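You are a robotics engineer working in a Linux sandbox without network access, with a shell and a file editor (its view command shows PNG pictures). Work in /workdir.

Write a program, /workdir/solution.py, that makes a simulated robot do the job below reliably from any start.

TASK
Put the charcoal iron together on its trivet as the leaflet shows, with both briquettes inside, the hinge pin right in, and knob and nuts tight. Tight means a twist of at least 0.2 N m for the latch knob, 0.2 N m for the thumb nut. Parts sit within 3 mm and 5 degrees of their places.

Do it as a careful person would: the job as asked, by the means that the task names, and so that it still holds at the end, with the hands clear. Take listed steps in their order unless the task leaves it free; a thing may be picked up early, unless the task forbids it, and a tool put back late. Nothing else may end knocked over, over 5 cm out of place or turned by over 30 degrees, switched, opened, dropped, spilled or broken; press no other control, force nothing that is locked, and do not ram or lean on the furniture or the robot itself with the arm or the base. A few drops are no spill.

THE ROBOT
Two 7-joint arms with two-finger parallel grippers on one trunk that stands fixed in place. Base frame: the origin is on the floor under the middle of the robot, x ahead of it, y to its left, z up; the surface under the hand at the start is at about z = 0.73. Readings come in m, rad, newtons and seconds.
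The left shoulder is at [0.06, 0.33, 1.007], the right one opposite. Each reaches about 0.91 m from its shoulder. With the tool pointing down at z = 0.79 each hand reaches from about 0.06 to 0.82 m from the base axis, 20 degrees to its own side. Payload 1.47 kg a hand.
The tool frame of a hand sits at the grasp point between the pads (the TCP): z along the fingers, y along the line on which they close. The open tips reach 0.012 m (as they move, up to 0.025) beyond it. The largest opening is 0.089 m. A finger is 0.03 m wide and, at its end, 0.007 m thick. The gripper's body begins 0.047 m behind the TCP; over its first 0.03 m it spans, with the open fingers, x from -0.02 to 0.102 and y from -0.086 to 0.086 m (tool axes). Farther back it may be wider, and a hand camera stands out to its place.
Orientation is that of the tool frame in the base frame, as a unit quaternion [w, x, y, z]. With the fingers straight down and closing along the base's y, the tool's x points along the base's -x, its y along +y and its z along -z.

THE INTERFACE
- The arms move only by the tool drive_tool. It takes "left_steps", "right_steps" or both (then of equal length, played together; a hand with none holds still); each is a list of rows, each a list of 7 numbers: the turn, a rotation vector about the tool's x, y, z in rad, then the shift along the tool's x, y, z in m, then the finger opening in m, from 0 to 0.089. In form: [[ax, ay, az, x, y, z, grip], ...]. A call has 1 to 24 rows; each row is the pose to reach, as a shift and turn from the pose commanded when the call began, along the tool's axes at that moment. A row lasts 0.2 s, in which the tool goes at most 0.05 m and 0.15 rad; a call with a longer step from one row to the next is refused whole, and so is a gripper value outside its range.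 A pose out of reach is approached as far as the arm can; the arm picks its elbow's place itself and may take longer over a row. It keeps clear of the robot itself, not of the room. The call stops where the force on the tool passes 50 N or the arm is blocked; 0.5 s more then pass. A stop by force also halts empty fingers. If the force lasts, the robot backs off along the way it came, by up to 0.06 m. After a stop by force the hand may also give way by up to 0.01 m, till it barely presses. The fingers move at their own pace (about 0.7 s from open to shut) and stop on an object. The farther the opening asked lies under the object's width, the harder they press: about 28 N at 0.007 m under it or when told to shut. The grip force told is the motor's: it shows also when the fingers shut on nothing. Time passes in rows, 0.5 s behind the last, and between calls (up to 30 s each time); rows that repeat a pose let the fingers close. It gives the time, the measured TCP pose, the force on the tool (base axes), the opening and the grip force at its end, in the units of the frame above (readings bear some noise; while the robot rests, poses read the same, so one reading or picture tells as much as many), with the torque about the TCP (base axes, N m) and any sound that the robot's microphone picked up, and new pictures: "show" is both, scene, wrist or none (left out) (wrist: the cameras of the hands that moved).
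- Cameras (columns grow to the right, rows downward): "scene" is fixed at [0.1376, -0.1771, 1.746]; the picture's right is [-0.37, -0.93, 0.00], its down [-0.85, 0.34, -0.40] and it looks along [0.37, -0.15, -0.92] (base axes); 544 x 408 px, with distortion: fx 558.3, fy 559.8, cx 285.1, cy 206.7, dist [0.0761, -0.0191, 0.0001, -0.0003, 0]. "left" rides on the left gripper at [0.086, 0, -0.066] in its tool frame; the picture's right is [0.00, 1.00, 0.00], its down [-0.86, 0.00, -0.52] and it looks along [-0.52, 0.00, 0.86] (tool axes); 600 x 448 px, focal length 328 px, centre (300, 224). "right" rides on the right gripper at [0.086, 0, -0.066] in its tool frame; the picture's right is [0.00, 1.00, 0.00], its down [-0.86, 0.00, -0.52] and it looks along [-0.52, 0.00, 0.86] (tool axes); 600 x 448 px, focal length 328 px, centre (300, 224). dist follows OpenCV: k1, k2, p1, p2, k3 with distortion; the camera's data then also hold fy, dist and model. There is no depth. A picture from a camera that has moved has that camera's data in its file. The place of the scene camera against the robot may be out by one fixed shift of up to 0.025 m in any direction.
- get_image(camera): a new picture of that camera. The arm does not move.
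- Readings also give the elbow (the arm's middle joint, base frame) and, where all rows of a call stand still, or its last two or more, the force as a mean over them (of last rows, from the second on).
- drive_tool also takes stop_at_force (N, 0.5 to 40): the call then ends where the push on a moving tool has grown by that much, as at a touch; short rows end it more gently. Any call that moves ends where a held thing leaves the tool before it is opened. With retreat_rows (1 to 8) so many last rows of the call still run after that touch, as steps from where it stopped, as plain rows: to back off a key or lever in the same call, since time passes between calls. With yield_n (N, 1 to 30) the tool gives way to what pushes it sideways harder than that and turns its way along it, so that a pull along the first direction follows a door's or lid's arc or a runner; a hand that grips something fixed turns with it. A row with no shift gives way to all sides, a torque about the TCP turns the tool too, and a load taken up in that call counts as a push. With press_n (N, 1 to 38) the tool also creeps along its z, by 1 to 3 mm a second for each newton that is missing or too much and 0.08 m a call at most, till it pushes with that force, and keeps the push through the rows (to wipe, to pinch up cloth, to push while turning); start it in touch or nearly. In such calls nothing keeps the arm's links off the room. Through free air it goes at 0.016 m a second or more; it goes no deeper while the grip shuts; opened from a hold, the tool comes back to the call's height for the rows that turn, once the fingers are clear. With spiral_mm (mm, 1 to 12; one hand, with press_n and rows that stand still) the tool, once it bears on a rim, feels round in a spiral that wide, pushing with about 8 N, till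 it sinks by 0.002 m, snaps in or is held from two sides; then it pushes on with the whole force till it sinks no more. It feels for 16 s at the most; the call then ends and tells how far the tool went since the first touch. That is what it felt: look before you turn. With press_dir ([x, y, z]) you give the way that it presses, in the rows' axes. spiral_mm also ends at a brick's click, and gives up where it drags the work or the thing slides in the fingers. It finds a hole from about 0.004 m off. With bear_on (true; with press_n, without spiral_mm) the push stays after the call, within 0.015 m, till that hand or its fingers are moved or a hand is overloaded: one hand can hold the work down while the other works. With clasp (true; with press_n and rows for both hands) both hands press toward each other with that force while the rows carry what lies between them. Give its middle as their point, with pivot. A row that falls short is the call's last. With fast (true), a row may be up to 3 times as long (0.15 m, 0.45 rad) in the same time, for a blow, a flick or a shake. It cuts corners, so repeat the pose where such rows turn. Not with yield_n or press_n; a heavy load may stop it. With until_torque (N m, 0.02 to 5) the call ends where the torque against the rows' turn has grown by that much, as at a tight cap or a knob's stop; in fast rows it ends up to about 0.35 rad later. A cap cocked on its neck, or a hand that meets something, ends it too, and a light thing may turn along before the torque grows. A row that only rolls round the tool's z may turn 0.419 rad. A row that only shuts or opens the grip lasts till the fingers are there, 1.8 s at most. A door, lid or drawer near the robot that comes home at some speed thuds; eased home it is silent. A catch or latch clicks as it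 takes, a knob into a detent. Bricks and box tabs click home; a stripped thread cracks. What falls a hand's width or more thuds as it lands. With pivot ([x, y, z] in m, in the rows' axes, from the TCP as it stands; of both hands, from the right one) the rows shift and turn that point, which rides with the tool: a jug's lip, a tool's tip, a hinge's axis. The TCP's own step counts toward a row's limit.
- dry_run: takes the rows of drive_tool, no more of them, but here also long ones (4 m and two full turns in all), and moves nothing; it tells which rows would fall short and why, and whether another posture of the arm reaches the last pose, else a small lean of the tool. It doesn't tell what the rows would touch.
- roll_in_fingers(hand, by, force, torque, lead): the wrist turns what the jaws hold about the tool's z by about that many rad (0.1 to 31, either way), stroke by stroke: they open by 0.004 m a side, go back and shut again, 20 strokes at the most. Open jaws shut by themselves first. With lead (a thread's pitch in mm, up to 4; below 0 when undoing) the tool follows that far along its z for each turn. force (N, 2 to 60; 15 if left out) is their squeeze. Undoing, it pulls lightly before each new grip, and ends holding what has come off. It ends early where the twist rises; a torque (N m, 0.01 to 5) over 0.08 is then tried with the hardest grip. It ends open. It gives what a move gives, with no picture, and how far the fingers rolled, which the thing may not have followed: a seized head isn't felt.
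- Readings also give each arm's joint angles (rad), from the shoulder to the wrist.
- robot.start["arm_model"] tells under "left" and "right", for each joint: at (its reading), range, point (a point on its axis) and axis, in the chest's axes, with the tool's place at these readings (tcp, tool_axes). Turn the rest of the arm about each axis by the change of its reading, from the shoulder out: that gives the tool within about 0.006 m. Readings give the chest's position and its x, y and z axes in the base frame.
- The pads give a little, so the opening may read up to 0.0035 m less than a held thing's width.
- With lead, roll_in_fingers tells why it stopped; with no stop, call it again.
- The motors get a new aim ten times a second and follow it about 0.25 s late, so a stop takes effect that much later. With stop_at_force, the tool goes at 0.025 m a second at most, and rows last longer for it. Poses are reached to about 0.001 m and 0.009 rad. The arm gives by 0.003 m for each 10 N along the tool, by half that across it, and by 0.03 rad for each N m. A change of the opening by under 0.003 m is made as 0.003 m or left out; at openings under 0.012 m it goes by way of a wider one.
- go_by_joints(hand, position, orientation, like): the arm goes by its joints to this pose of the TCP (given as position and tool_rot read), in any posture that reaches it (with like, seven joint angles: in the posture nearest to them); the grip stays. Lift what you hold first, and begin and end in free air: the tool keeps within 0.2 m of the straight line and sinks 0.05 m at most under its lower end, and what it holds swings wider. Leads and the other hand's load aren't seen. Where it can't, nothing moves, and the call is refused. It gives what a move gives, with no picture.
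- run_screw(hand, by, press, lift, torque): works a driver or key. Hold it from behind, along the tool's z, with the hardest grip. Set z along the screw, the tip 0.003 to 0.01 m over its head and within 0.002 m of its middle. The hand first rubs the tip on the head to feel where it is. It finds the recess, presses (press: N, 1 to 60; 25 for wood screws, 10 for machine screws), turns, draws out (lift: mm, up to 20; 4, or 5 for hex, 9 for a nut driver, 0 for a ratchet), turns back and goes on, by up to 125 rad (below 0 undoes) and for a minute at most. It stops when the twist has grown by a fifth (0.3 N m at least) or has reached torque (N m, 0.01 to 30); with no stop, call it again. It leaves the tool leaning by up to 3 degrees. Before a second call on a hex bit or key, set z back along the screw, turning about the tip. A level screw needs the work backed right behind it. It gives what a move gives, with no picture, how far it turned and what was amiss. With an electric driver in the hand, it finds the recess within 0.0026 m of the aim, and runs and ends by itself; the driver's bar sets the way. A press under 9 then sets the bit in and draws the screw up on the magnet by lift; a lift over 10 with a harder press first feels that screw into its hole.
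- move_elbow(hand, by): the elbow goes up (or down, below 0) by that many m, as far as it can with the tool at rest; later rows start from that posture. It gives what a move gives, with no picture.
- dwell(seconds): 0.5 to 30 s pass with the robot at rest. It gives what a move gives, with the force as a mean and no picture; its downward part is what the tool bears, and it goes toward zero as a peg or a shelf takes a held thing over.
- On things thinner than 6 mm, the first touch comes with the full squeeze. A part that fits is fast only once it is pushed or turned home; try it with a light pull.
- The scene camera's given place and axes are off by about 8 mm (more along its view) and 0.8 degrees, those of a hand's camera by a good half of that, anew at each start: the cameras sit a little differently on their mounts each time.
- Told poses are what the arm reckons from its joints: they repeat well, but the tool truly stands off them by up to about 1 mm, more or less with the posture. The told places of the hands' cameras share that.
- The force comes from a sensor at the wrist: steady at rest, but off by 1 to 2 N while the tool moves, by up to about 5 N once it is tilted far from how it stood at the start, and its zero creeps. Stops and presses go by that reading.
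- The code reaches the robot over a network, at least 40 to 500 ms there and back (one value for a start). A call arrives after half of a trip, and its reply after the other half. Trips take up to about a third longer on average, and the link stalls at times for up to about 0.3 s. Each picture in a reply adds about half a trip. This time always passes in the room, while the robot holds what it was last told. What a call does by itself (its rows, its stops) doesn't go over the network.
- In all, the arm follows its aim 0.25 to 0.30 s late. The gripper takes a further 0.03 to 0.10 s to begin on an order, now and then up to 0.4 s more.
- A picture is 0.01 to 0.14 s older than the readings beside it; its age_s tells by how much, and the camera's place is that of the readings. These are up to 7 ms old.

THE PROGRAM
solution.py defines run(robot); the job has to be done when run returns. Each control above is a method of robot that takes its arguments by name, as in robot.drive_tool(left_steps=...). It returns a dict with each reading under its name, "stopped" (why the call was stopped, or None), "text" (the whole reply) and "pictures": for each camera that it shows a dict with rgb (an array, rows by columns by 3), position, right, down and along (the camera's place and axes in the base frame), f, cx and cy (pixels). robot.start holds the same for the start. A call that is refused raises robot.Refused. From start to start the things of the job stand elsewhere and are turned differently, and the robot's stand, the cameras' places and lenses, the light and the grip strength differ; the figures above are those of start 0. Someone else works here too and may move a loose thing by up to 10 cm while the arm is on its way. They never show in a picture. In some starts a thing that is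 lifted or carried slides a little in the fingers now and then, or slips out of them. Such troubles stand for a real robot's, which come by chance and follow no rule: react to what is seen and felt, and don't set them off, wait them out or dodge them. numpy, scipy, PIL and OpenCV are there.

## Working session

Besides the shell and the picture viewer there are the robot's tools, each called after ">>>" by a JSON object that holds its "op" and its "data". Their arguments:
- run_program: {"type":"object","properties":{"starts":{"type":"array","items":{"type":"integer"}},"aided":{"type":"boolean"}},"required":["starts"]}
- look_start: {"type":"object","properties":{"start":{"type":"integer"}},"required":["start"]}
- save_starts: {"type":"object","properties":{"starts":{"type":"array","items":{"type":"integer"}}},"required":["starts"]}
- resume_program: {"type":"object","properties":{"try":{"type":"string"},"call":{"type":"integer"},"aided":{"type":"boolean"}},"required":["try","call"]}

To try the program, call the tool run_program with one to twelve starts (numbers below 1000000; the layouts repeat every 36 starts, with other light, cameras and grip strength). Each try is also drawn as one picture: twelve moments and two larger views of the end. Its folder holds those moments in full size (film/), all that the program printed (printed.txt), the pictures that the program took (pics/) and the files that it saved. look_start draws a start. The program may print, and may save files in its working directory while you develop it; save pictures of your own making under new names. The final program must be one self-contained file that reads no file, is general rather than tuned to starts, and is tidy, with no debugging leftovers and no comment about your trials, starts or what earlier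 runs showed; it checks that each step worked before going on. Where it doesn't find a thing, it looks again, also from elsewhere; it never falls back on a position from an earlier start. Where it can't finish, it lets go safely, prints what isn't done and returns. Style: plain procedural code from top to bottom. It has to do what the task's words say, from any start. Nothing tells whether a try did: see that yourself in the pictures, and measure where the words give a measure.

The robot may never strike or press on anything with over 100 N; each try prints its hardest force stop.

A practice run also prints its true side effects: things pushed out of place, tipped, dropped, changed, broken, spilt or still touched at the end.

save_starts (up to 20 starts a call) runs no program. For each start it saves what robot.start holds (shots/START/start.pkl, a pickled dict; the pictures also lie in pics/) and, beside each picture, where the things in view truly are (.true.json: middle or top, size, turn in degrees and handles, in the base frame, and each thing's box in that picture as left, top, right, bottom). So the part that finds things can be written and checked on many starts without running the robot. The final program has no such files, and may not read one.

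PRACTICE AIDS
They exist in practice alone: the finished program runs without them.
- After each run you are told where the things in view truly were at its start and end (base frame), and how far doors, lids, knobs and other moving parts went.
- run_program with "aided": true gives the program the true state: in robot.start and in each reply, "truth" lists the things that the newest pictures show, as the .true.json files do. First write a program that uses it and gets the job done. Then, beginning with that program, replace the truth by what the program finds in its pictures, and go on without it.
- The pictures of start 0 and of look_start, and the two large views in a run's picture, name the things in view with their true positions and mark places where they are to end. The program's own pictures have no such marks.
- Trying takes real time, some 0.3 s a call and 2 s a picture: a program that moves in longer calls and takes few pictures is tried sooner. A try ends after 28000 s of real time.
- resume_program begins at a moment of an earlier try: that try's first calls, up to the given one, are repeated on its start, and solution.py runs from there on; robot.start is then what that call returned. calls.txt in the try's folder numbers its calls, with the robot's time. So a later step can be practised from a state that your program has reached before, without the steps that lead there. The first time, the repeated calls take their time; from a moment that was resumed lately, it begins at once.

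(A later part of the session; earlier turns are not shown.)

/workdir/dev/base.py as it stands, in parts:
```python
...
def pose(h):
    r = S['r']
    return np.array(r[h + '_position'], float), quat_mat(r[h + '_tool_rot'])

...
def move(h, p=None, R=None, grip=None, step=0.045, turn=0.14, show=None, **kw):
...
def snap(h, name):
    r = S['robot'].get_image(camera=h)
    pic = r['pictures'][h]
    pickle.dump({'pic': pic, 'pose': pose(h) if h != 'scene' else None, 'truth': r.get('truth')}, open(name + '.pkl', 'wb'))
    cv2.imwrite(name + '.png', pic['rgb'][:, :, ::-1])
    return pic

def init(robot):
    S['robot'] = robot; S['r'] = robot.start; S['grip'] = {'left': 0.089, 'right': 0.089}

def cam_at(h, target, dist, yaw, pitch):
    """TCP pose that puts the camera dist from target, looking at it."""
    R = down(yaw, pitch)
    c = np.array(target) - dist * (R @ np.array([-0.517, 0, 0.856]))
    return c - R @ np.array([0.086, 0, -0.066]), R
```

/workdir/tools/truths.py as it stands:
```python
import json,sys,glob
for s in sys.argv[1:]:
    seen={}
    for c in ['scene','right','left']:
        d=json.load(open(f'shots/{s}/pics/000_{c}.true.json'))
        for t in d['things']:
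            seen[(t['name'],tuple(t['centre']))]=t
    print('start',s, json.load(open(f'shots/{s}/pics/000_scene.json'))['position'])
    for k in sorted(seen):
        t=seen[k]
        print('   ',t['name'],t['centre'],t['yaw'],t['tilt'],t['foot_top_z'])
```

```bash
cd /workdir; ls -R runs/003_start0 | head -40; head -c 3000 runs/003_start0/printed.txt | tail -c 100; grep -v "^\[{" runs/003_start0/printed.txt | cut -c1-900; cat runs/003_start0/calls.txt | cut -c1-200; python3 - <<'E'
import cv2
for i in range(3):
    im=cv2.imread(f'runs/003_start0/leaf{i}.png')[::-1,::-1]
    cv2.imwrite(f'tmp/leaf{i}.png',cv2.resize(im,None,fx=2.2,fy=2.2,interpolation=cv2.INTER_CUBIC))
E
```

```text
runs/003_start0:
a_scene.pkl
a_scene.png
calls.txt
film
film.png
leaf0.pkl
leaf0.png
leaf1.pkl
leaf1.png
leaf2.pkl
leaf2.png
pics
printed.txt
solution.py

runs/003_start0/film:
00_0s.png
01_0s.png
02_3s.png
03_3s.png
04_3s.png
05_3s.png
06_9s.png
07_9s.png
08_9s.png
09_9s.png
10_12s.png
11_12s.png

runs/003_start0/pics:
000_left.json
000_left.png
000_right.json
000_right.png
000_scene.json
000_scene.png
002_scene.json
002_scene.png
005_right.json
49, 2.417]
right_elbow: [-0.051, -0.1598, 1.225]
left joints allow a turn about the tool's z of: [1.['Refused', 'start']
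time: 2.8
left_position: [0.3503, 0.2493, 1.0501]
left_tool_rot: [0.0, 0.0, 1.0, 0.0]
left_contact_force: [0.3, -0.3, 0.3]
left_ft_torque: [0.04, 0.04, 0.01]
left_grip_width: 0.0889
left_gripper_force: 0.0
left_joint angles: [0.56, -0.63, -0.215, 2.346, -0.127, 1.415, -2.733]
left_elbow: [-0.0451, 0.409, 1.2741]
right_position: [0.2815, -0.4257, 1.0103]
right_tool_rot: [0.0, 0.0, 1.0, 0.0]
right_contact_force: [-0.1, 0.0, 0.0]
right_ft_torque: [0.0, -0.01, 0.0]
right_grip_width: 0.0889
right_gripper_force: 0.0
right_joint angles: [-0.906, -0.916, 0.346, 2.583, 0.274, 1.449, 2.417]
right_elbow: [-0.051, -0.1598, 1.225]
left joints allow a turn about the tool's z of: [1.745, -6.283]
chest position: [0.0002, -0.0001, 1.0072]
chest axes: [[1.0, 0.0, 0.0], [0.0, 1.0, 0.0], [0.0, 0.0, 1.0]]
{'stopped': None, 'time': 2.8, 'left_position': [0.3503, 0.2493, 1.0501], 'left_tool_rot': [0.0, 0.0, 1.0, 0.0], 'left_contact_force': [0.3, -0.3, 0.3], 'left_ft_torque': [0.04, 0.04, 0.01], 'left_grip_width': 0.0889, 'left_gripper_force': 0.0, 'left_joint angles': [0.56, -0.63, -0.215, 2.346, -0.127, 1.415, -2.733], 'left_elbow': [-0.0451, 0.409, 1.2741], 'right_position': [0.2815, -0.4257, 1.0103], 'right_tool_rot': [0.0, 0.0, 1.0, 0.0], 'right_contact_force': [-0.1, 0.0, 0.0], 'right_ft_torque': [0.0, -0.01, 0.0], 'right_grip_width': 0.0889, 'right_gripper_force': 0.0, 'right_joint angles': [-0.906, -0.916, 0.346, 2.583, 0.274, 1.449, 2.417], 'right_elbow': [-0.051, -0.1598, 1.225], "left joints allow a turn about the tool's z of": [1.745, -6.283], 'chest position': [0.0002, -0.0001, 1.0072], 'chest axes': [[1.0, 0.0, 0.0], [0.0, 1.0, 0.0], [0.0, 0.0, 1.0]], 'truth': [{'name': 'fire g
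[ 0.64031278 -0.2         1.06830507]
[ 0.6402 -0.2     1.069 ]
[ 0.74825469 -0.28        0.96585531]
[ 0.7491 -0.2796  0.9662]
[ 0.74825469 -0.1         0.96585531]
[ 0.7478 -0.1007  0.9665]
1 2.8 s drive_tool
2 3.0 s get_image
3 5.7 s drive_tool
4 7.4 s drive_tool
5 7.6 s get_image
6 9.3 s drive_tool
7 9.5 s get_image
8 11.2 s drive_tool
9 11.4 s get_image
```

View /workdir/tmp/leaf0.png

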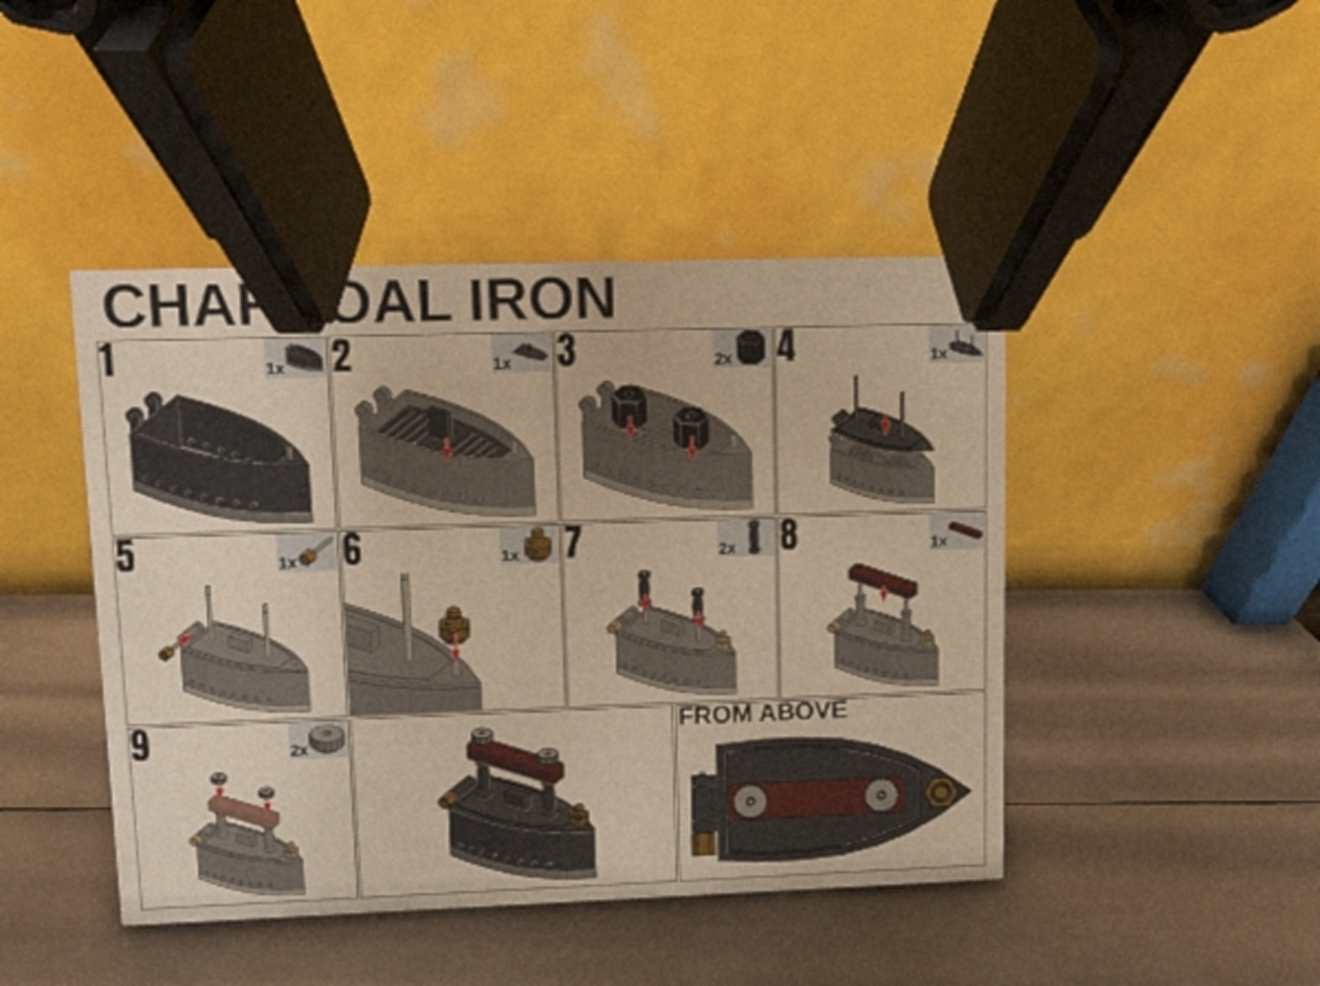

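View /workdir/runs/003_start0/film.png

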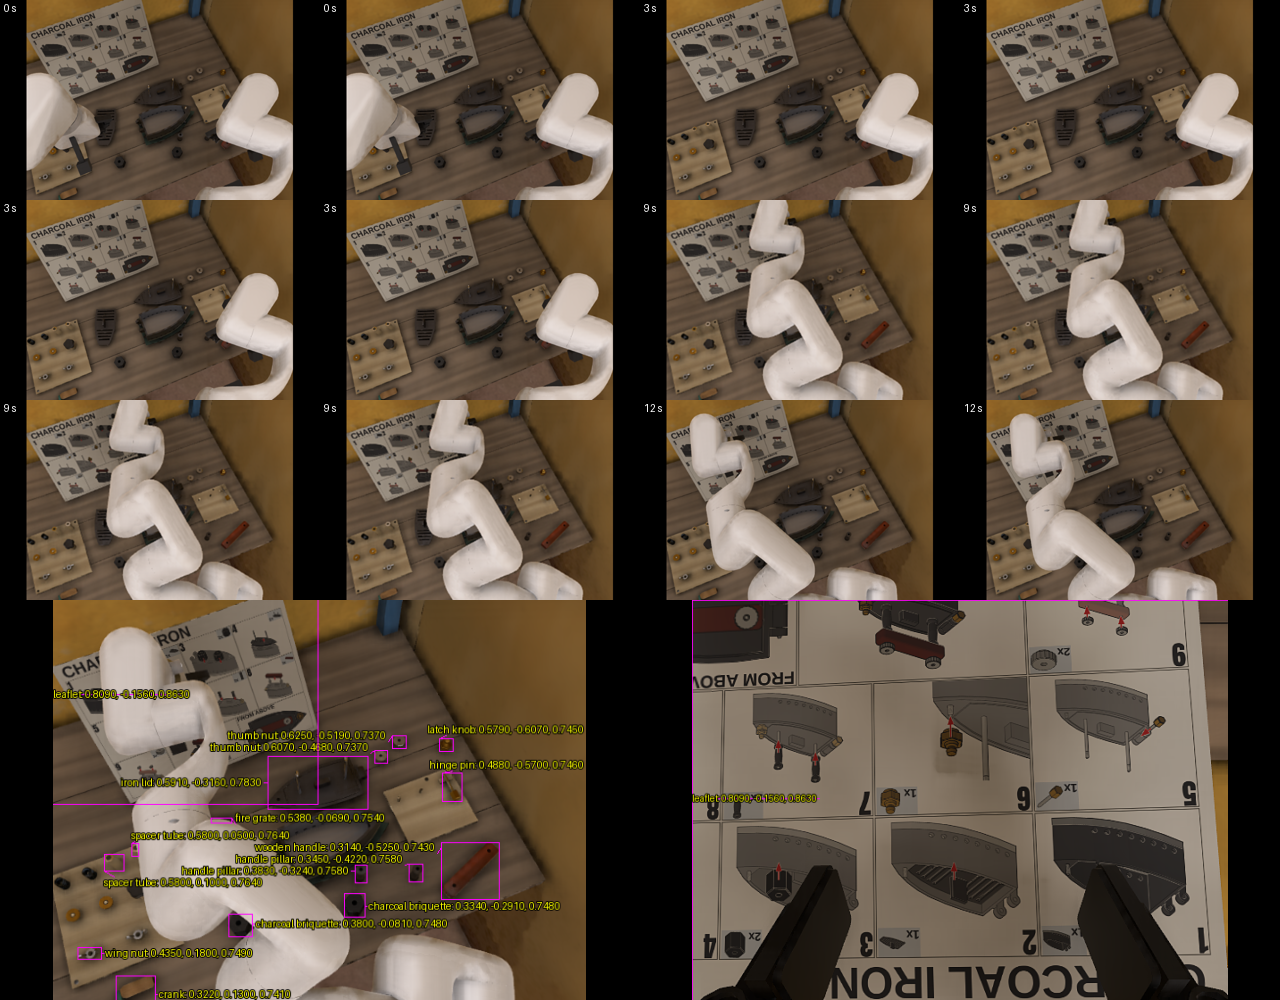

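```bash
cd /workdir; cat > dev/e2.py <<'E'
def run(robot):
    init(robot)
    move('left', [0.35, 0.30, 1.05])
    move('right', [0.45, -0.3, 1.05])
    views = [
     ('body_top', [0.46,-0.293,0.80], 0.26, 0, -31),
     ('body_f', [0.46,-0.293,0.80], 0.24, 0, 15),
     ('hinge_top', [0.46,-0.2,0.82], 0.17, 0, -31),
     ('hinge_f', [0.46,-0.2,0.82], 0.17, 0, 20),
     ('nose_top', [0.46,-0.37,0.82], 0.17, 0, -31),
     ('nose_f', [0.46,-0.37,0.82], 0.17, 0, 20),
     ('lid_top', [0.591,-0.316,0.74], 0.26, 0, -31),
     ('lid_f', [0.591,-0.316,0.76], 0.22, 0, 0),
     ('lid_s1', [0.591,-0.316,0.76], 0.24, 90, 15),
     ('lid_s2', [0.591,-0.316,0.76], 0.24, -90, 15),
     ('body_s2', [0.46,-0.22,0.80], 0.2, -90, 15),
     ('grate_top', [0.538,-0.069,0.745], 0.2, -20, -31),
     ('grate_f', [0.538,-0.069,0.745], 0.2, -20, 10),
     ('grate_s', [0.538,-0.069,0.745], 0.2, -100, 10),
     ('pin_top', [0.488,-0.57,0.746], 0.16, 0, -31),
     ('pin_f', [0.488,-0.57,0.746], 0.16, 0, 10),
     ('pin_s', [0.488,-0.57,0.746], 0.16, -80, 10),
     ('knob_s', [0.579,-0.607,0.745], 0.15, -60, 15),
     ('knob_top', [0.579,-0.607,0.745], 0.16, 0, -31),
     ('nut_top', [0.615,-0.49,0.74], 0.16, 0, -31),
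     ('nut_s', [0.615,-0.49,0.74], 0.15, 0, 15),
     ('handle_top', [0.314,-0.525,0.745], 0.18, 0, -31),
     ('handle_s', [0.314,-0.525,0.745], 0.18, -80, 5),
     ('pillar_s', [0.345,-0.422,0.76], 0.16, -40, 10),
     ('pillar_top', [0.345,-0.422,0.78], 0.15, 0, -31),
     ('briq', [0.38,-0.081,0.75], 0.16, 0, 0),
    ]
    for n, t, d, yaw, pitch in views:
        p, R = cam_at('right', t, d, yaw, pitch)
        p0, R0 = pose('right')
        move('right', [p0[0], p0[1], max(p0[2], 0.95)])
        move('right', [p[0], p[1], max(p[2], 0.95)], R)
        r = move('right', p, R)
        print(n, p.round(3), pose('right')[0], r['right_joint angles'], r['stopped'])
        snap('right', n)
E
cat dev/base.py dev/e2.py > solution.py
```

```text
(no output)
```

>>> {"op": "run_program", "data": {"starts": [0], "aided": true}}

```text
start 0: the program ran to its end; ended at 133 s after 106 calls; force stops 0; side effects: none; picture: runs/004_start0/film.png
truly, at the start (base frame, m): fire grate middle [0.538, -0.069, 0.754], turned 160.0 degrees; charcoal briquette middle [0.38, -0.081, 0.748], turned -132.0 degrees; charcoal briquette middle [0.334, -0.291, 0.748], turned 91.0 degrees; iron lid middle [0.591, -0.316, 0.783], turned 87.0 degrees; hinge pin middle [0.488, -0.57, 0.746], turned -90.0 degrees; handle pillar middle [0.383, -0.324, 0.758], turned 15.0 degrees; handle pillar middle [0.345, -0.422, 0.758], turned 32.0 degrees; wooden handle middle [0.314, -0.525, 0.743], turned 111.0 degrees; latch knob middle [0.579, -0.607, 0.745], turned -10.0 degrees; thumb nut middle [0.607, -0.468, 0.737], turned 101.0 degrees; thumb nut middle [0.625, -0.519, 0.737], turned 146.0 degrees; charcoal iron body middle [0.46, -0.293, 0.791], turned -90.0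 degrees; pressure screw middle [0.505, 0.065, 0.767], turned -90.0 degrees; wing nut middle [0.435, 0.095, 0.749], turned -90.0 degrees; spacer tube middle [0.58, 0.05, 0.764], turned -90.0 degrees; crank middle [0.322, 0.13, 0.741], turned 0.0 degrees
truly, at the end (base frame, m): fire grate middle [0.538, -0.069, 0.754], turned 160.0 degrees; charcoal briquette middle [0.38, -0.081, 0.748], turned -132.0 degrees; charcoal briquette middle [0.334, -0.291, 0.748], turned 91.0 degrees; iron lid middle [0.591, -0.316, 0.783], turned 87.0 degrees; hinge pin middle [0.488, -0.57, 0.746], turned -90.0 degrees; handle pillar middle [0.383, -0.324, 0.758], turned 15.0 degrees; handle pillar middle [0.345, -0.422, 0.758], turned 32.0 degrees; wooden handle middle [0.314, -0.525, 0.743], turned 111.0 degrees; latch knob middle [0.579, -0.607, 0.745], turned -10.0 degrees; thumb nut middle [0.607, -0.468, 0.737], turned 101.0 degrees; thumb nut middle [0.625, -0.519, 0.737], turned 146.0 degrees; pressure screw middle [0.505, 0.065, 0.767], turned -90.0 degrees; wing nut middle [0.435, 0.095, 0.749], turned -90.0 degrees; charcoal iron body middle [0.46, -0.293, 0.791], turned -90.0 degrees; crank middle [0.322, 0.13, 0.741], turned 0.0 degrees; spacer tube middle [0.58, 0.05, 0.764], turned -90.0 degrees
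] None
nose_top [ 0.499 -0.37   0.889] [ 0.4996 -0.3697  0.8894] [-2.318, -0.826, 1.929, 1.656, 0.532, 1.714, 2.602] None
nose_f [ 0.431 -0.37   0.894] [ 0.4312 -0.3695  0.8934] [-1.098, -0.747, 1.021, 2.723, 1.058, 0.766, 2.265] None
lid_top [ 0.63  -0.316  0.899] [ 0.6299 -0.3167  0.899 ] [-2.95, -1.223, 2.255, 0.429, 0.737, 2.168, 2.985] None
lid_f [ 0.563 -0.316  0.882] [ 0.5632 -0.3167  0.881 ] [-1.92, -0.806, 1.702, 1.976, 0.873, 1.204, 2.573] None
lid_s1 [ 0.591 -0.389  0.885] [ 0.5897 -0.3902  0.8846] [-2.492, -0.572, 2.105, 1.815, 0.791, 1.239, 0.888] None
lid_s2 [ 0.591 -0.243  0.885] [ 0.5912 -0.2879  0.9504] [-1.957, -1.733, 1.035, 1.927, 1.566, 1.868, 3.063] None
body_s2 [ 0.46  -0.176  0.897] [ 0.5912 -0.288   0.9504] [-1.957, -1.735, 1.033, 1.927, 1.566, 1.868, 3.063] None
grate_top [ 0.575 -0.082  0.844] [ 0.5877 -0.2608  0.944 ] [-2.004, -1.735, 1.002, 1.838, 1.588, 2.007, 3.06] None
grate_f [ 0.505 -0.057  0.846] [ 0.5741 -0.232   0.943 ] [-1.913, -1.724, 1.019, 1.866, 1.553, 1.988, 3.061] None
grate_s [ 0.544 -0.034  0.846] [ 0.5743 -0.2319  0.9501] [-1.918, -1.707, 1.011, 1.855, 1.539, 1.991, 3.06] None
pin_top [ 0.527 -0.57   0.805] [ 0.5271 -0.5709  0.8047] [-2.806, -1.642, 1.395, 1.265, 1.223, 2.021, 2.089] None
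pin_f [ 0.479 -0.57   0.816] [ 0.4786 -0.57    0.8166] [-2.391, -1.623, 1.414, 2.206, 1.693, 1.705, 1.709] None
pin_s [ 0.486 -0.561  0.816] [ 0.4859 -0.5617  0.9485] [-2.573, -1.852, 0.916, 2.025, 1.583, 2.1, 3.058] None
knob_s [ 0.575 -0.6    0.807] [ 0.5755 -0.6007  0.8069] [-2.464, -1.667, 1.463, 1.885, 1.67, 1.438, 2.995] None
knob_top [ 0.618 -0.607  0.804] [ 0.6082 -0.5891  0.9554] [-2.925, -1.213, 1.562, 0.998, 1.028, 1.873, 2.676] None
nut_top [ 0.654 -0.49   0.799] [ 0.6109 -0.5759  0.9153] [-3.063, -1.299, 1.566, 0.792, 1.145, 2.025, 2.613] None
nut_s [ 0.607 -0.49   0.802] [ 0.6071 -0.4899  0.8021] [-2.302, -1.347, 1.639, 1.96, 1.628, 1.309, 1.993] None
handle_top [ 0.353 -0.525  0.824] [ 0.3536 -0.526   0.8238] [-2.293, -1.389, 1.55, 2.129, 0.887, 1.658, 1.864] None
handle_s [ 0.311 -0.511  0.832] [ 0.3108 -0.5101  0.8322] [-2.0, -1.733, 1.314, 2.704, 1.419, 1.744, 2.978] None
pillar_s [ 0.338 -0.416  0.83 ] [ 0.3373 -0.4155  0.8308] [-1.157, -0.841, 1.103, 2.909, 0.993, 0.796, 2.908] None
pillar_top [ 0.384 -0.422  0.829] [ 0.3845 -0.4223  0.8292] [-2.194, -0.548, 1.913, 2.197, 0.335, 1.321, 2.594] None
briq [ 0.383 -0.081  0.821] [ 0.3828 -0.0801  0.8211] [-1.002, -1.08, 1.536, 2.354, 1.189, 1.253, 2.972] None
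```

View /workdir/tmp/leaf1.png

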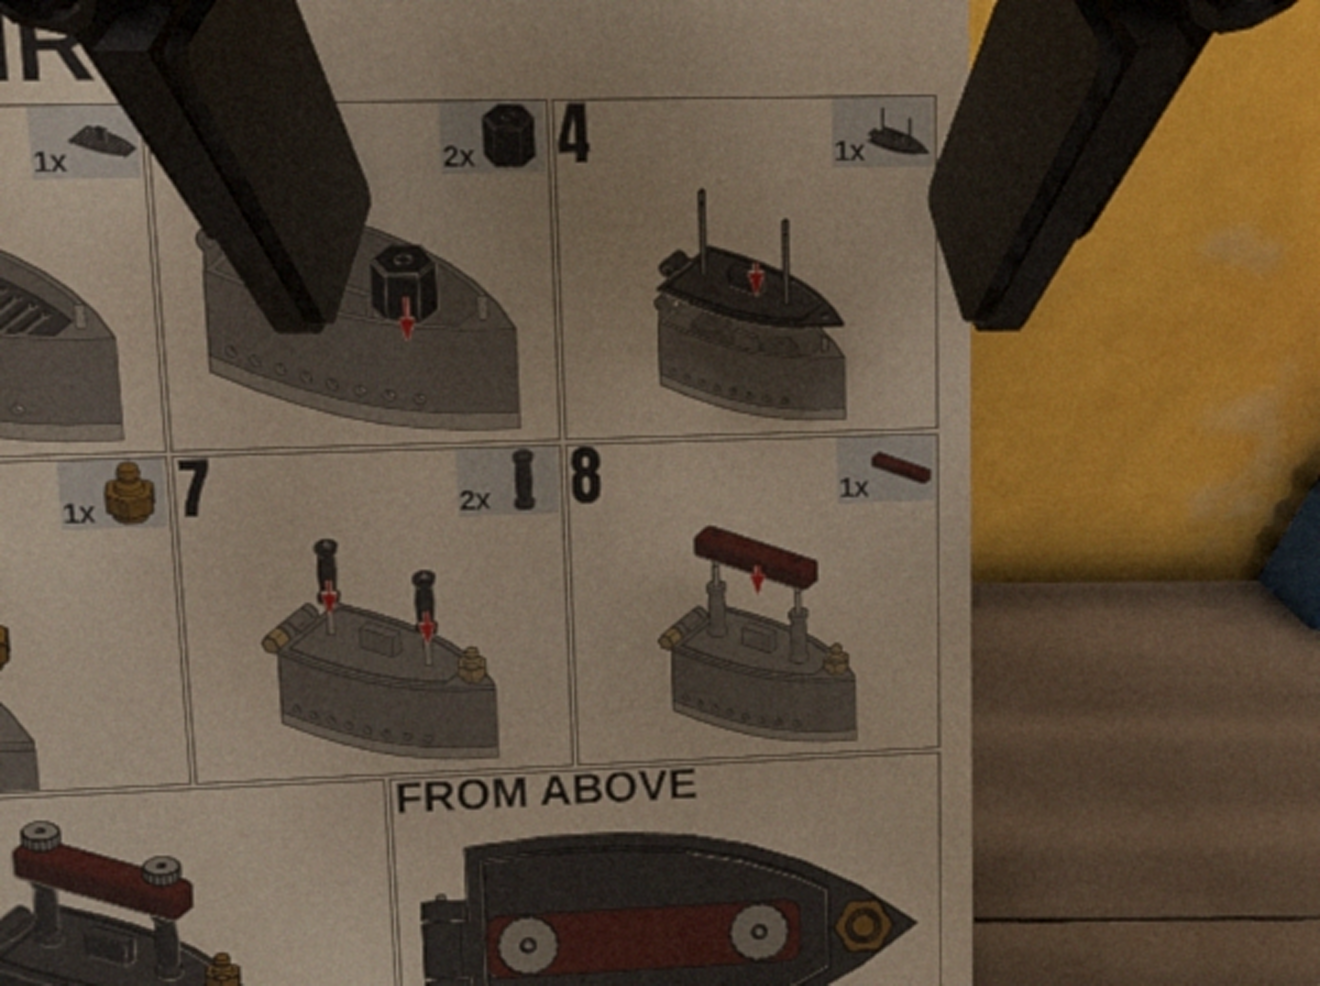

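```bash
cd /workdir; cat > tools/mont.py <<'E'
import sys, cv2, numpy as np, os
out=sys.argv[1]; cols=int(sys.argv[2]); sc=float(sys.argv[3]); fs=sys.argv[4:]
g=float(os.environ.get('G',1)); crop=os.environ.get('CROP')
ims=[cv2.imread(f) for f in fs]
if crop:
    a=[int(v) for v in crop.split(',')]; ims=[i[a[1]:a[3],a[0]:a[2]] for i in ims]
ims=[(255*(i/255.)**g).astype(np.uint8) for i in ims]
ims=[cv2.resize(i,None,fx=sc,fy=sc,interpolation=cv2.INTER_CUBIC if sc>1 else cv2.INTER_AREA) for i in ims]
h=max(i.shape[0] for i in ims); w=max(i.shape[1] for i in ims)
rows=(len(ims)+cols-1)//cols
M=np.zeros((rows*h,cols*w,3),np.uint8)
for k,i in enumerate(ims):
    r,c=divmod(k,cols); M[r*h:r*h+i.shape[0],c*w:c*w+i.shape[1]]=i
    cv2.putText(M,'/'.join(fs[k].replace('/pics','').split('/')[-2:]),(c*w+4,r*h+14),0,0.45,(0,255,255),1)
cv2.imwrite(out,M)
E
cd runs/004_start0; G=0.6 python3 ../../tools/mont.py ../../tmp/m.png 2 1.3 body_top.png body_f.png hinge_top.png hinge_f.png nose_top.png nose_f.png;  G=0.6 python3 ../../tools/mont.py ../../tmp/m2.png 2 1.3 lid_top.png lid_f.png lid_s1.png pin_top.png pin_f.png knob_s.png
```

```text
(no output)
```

View /workdir/tmp/m.png

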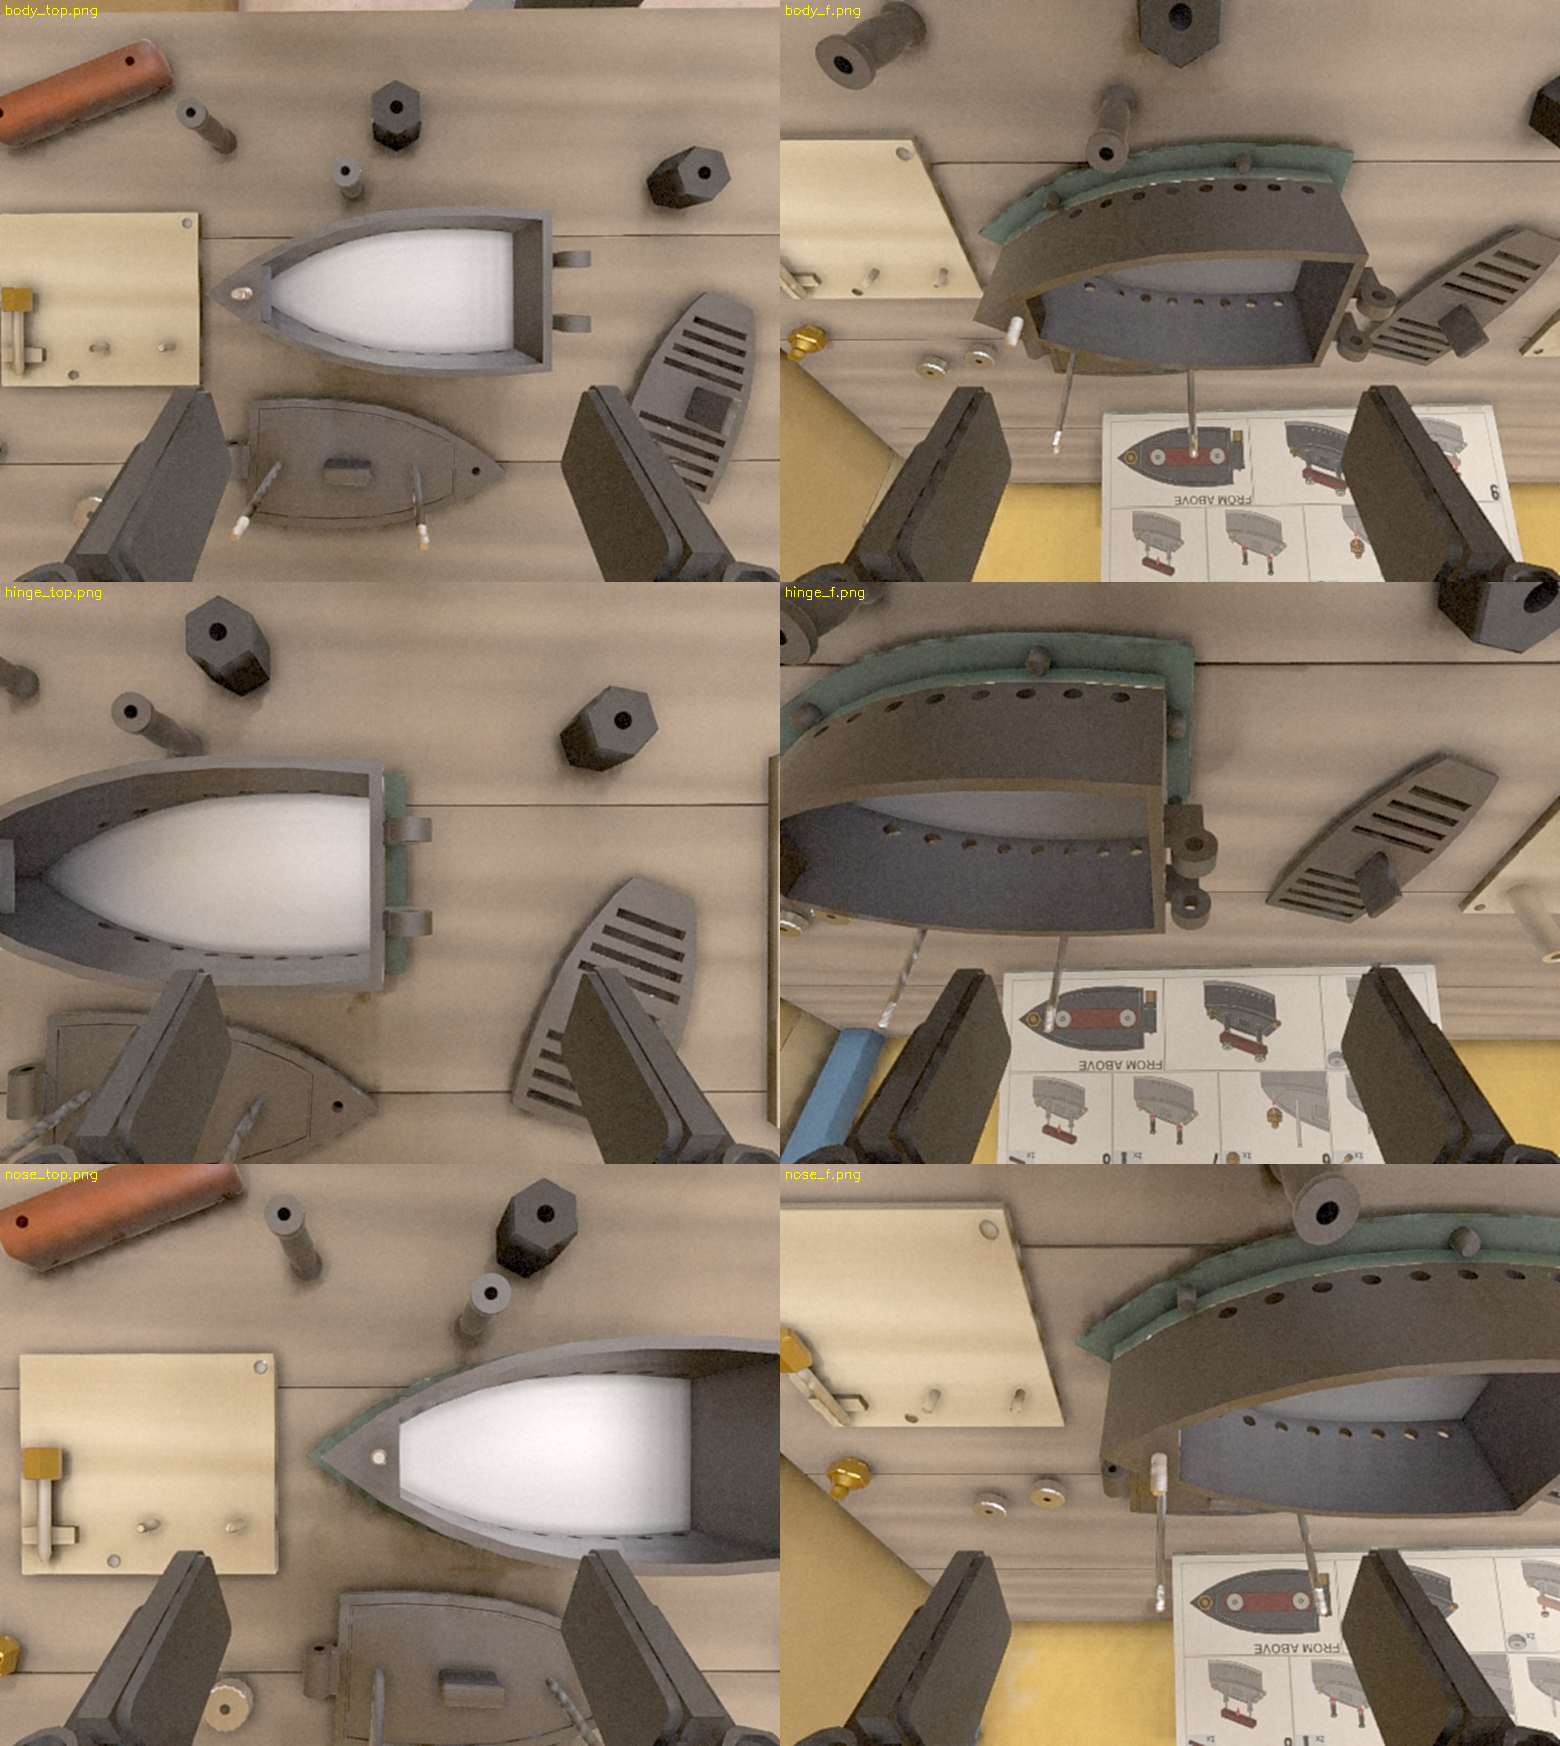

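View /workdir/tmp/m2.png

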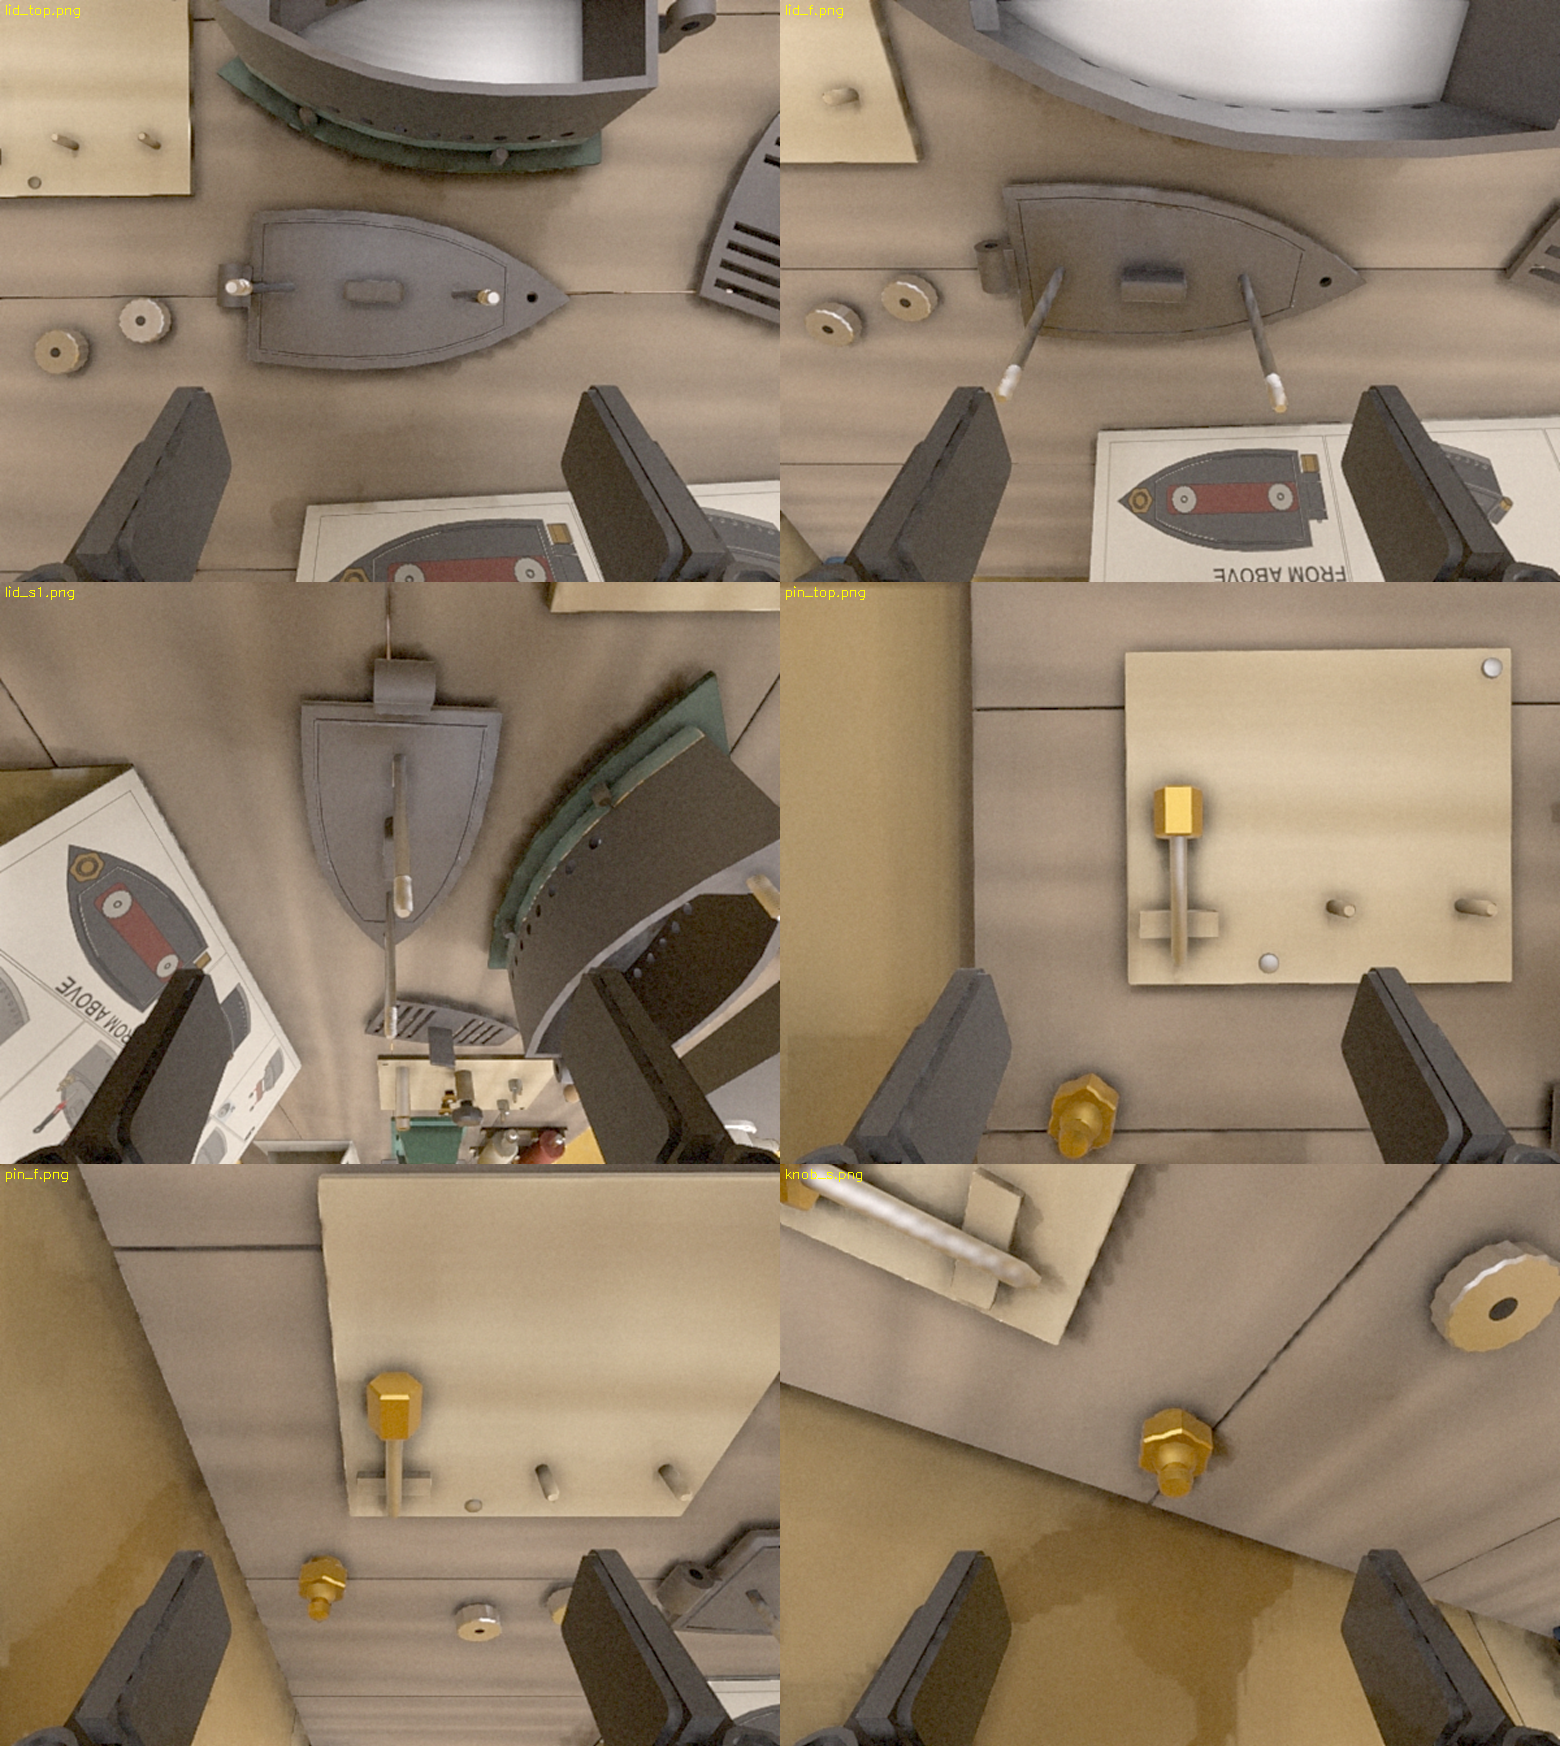

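```bash
cd /workdir/runs/004_start0; G=0.6 python3 ../../tools/mont.py ../../tmp/m.png 2 1.2 nut_s.png handle_s.png pillar_s.png briq.png; cd ../..; G=0.6 CROP=0,0,330,210 python3 tools/mont.py tmp/a.png 1 2.4 shots/6/pics/000_scene.png; python3 tools/truths.py 6 7 8 9 10 11 | grep -v -E "crank|pressure|wing|spacer|washer"
```

```text
start 6 [-0.098, 0.2099, 1.3205]
    charcoal briquette [0.313, -0.178, 0.748] 134.0 0 [0.73, 0.766]
    charcoal briquette [0.32, -0.042, 0.748] 178.0 0 [0.73, 0.766]
    charcoal iron body [0.46, -0.293, 0.791] -90.0 0 [0.747, 0.836]
    fire grate [0.452, -0.066, 0.754] -90.0 0 [0.73, 0.778]
    handle pillar [0.341, -0.279, 0.758] 48.0 0 [0.73, 0.786]
    handle pillar [0.365, -0.372, 0.758] 72.0 0 [0.73, 0.786]
    hinge pin [0.487, -0.57, 0.746] -90.0 90 [0.738, 0.754]
    iron lid [0.591, -0.329, 0.783] -84.0 0 [0.73, 0.836]
    latch knob [0.405, -0.536, 0.753] 37.0 0 [0.738, 0.769]
    thumb nut [0.422, -0.434, 0.742] -69.0 49 [0.725, 0.759]
    thumb nut [0.458, -0.506, 0.745] 165.0 0 [0.738, 0.752]
    wooden handle [0.298, -0.386, 0.743] -104.0 0 [0.73, 0.756]
start 7 [0.4026, -0.4651, 1.7427]
    charcoal briquette [0.441, -0.316, 0.748] 78.0 0 [0.73, 0.766]
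    charcoal briquette [0.46, -0.122, 0.748] 157.0 0 [0.73, 0.766]
    charcoal iron body [0.56, -0.343, 0.791] -90.0 0 [0.747, 0.836]
    fire grate [0.597, -0.116, 0.754] -88.0 0 [0.73, 0.778]
    handle pillar [0.452, -0.643, 0.758] 12.0 0 [0.73, 0.786]
    handle pillar [0.746, -0.568, 0.758] 127.0 0 [0.73, 0.786]
    hinge pin [0.588, -0.62, 0.746] -90.0 90 [0.738, 0.754]
    iron lid [0.703, -0.376, 0.783] 76.0 0 [0.73, 0.836]
    latch knob [0.523, -0.611, 0.753] -95.0 0 [0.738, 0.769]
    thumb nut [0.533, -0.568, 0.745] -90.0 0 [0.738, 0.752]
    thumb nut [0.566, -0.515, 0.745] -81.0 0 [0.738, 0.752]
    wooden handle [0.421, -0.534, 0.743] 128.0 0 [0.73, 0.756]
start 8 [0.1961, -0.1661, 1.7266]
    charcoal briquette [0.353, 0.034, 0.748] 13.0 0 [0.73, 0.766]
    charcoal briquette [0.427, -0.122, 0.748] 60.0 0 [0.73, 0.766]
    charcoal iron body [0.51, -0.293, 0.791] -90.0 0 [0.747, 0.836]
    fire grate [0.6, -0.112, 0.754] 172.0 0 [0.73, 0.778]
    handle pillar [0.348, -0.518, 0.758] 49.0 0 [0.73, 0.786]
    handle pillar [0.375, -0.325, 0.758] 23.0 0 [0.73, 0.786]
    hinge pin [0.538, -0.57, 0.746] -90.0 90 [0.738, 0.754]
    iron lid [0.661, -0.355, 0.783] -86.0 0 [0.73, 0.836]
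    latch knob [0.48, -0.497, 0.753] -102.0 0 [0.738, 0.769]
    thumb nut [0.403, -0.47, 0.737] 176.0 0 [0.73, 0.744]
    thumb nut [0.463, -0.43, 0.739] -98.0 14 [0.728, 0.749]
    wooden handle [0.382, -0.599, 0.743] -145.0 0 [0.73, 0.756]
start 9 [0.2949, -0.1714, 1.768]
    charcoal briquette [0.324, -0.275, 0.748] -114.0 0 [0.73, 0.766]
    charcoal briquette [0.358, -0.06, 0.748] 53.0 0 [0.73, 0.766]
    fire grate [0.469, -0.085, 0.754] -67.0 0 [0.73, 0.778]
    handle pillar [0.345, -0.329, 0.758] -47.0 0 [0.73, 0.786]
    handle pillar [0.405, -0.359, 0.758] 150.0 0 [0.73, 0.786]
    hinge pin [0.538, -0.57, 0.746] -90.0 90 [0.738, 0.754]
    iron lid [0.632, -0.302, 0.783] -93.0 0 [0.73, 0.836]
    latch knob [0.415, -0.592, 0.745] 157.0 0 [0.73, 0.761]
    thumb nut [0.504, -0.462, 0.745] -89.0 0 [0.738, 0.752]
    thumb nut [0.555, -0.479, 0.745] 61.0 0 [0.738, 0.752]
    wooden handle [0.367, -0.476, 0.743] 66.0 0 [0.73, 0.756]
start 10 [0.0748, -0.4456, 2.0937]
    charcoal briquette [0.286, -0.08, 0.748] -85.0 0 [0.73, 0.766]
    coil spring [0.53, 0.1, 0.753] -90.0 0 [0.738, 0.768]
    fire grate [0.462, -0.14, 0.754] -153.0 0 [0.73, 0.778]
    handle pillar [0.251, -0.515, 0.758] 104.0 0 [0.73, 0.786]
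    handle pillar [0.275, -0.474, 0.758] 121.0 0 [0.73, 0.786]
    hinge pin [0.438, -0.62, 0.746] -90.0 90 [0.738, 0.754]
    iron lid [0.528, -0.348, 0.783] -93.0 0 [0.73, 0.836]
    latch knob [0.424, -0.559, 0.753] -103.0 0 [0.738, 0.769]
    thumb nut [0.327, -0.468, 0.737] -156.0 0 [0.73, 0.744]
    thumb nut [0.374, -0.562, 0.745] 35.0 0 [0.738, 0.752]
    wooden handle [0.277, -0.315, 0.743] -52.0 0 [0.73, 0.756]
start 11 [0.3603, 0.6729, 1.6872]
    charcoal briquette [0.443, -0.02, 0.748] 74.0 0 [0.73, 0.766]
    charcoal briquette [0.492, -0.126, 0.748] 112.0 0 [0.73, 0.766]
    charcoal iron body [0.61, -0.243, 0.791] -90.0 0 [0.747, 0.836]
    fire grate [0.636, -0.044, 0.754] 83.0 0 [0.73, 0.778]
    handle pillar [0.427, -0.558, 0.758] -37.0 0 [0.73, 0.786]
    handle pillar [0.591, -0.436, 0.766] -87.0 0 [0.738, 0.794]
    hinge pin [0.637, -0.52, 0.746] -90.0 90 [0.738, 0.754]
    iron lid [0.75, -0.267, 0.783] -106.0 0 [0.73, 0.836]
    latch knob [0.475, -0.52, 0.745] -29.0 0 [0.73, 0.761]
    thumb nut [0.646, -0.477, 0.745] -137.0 0 [0.738, 0.752]
    thumb nut [0.72, -0.534, 0.737] 42.0 0 [0.73, 0.744]
    wooden handle [0.513, -0.376, 0.743] -95.0 0 [0.73, 0.756]
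```

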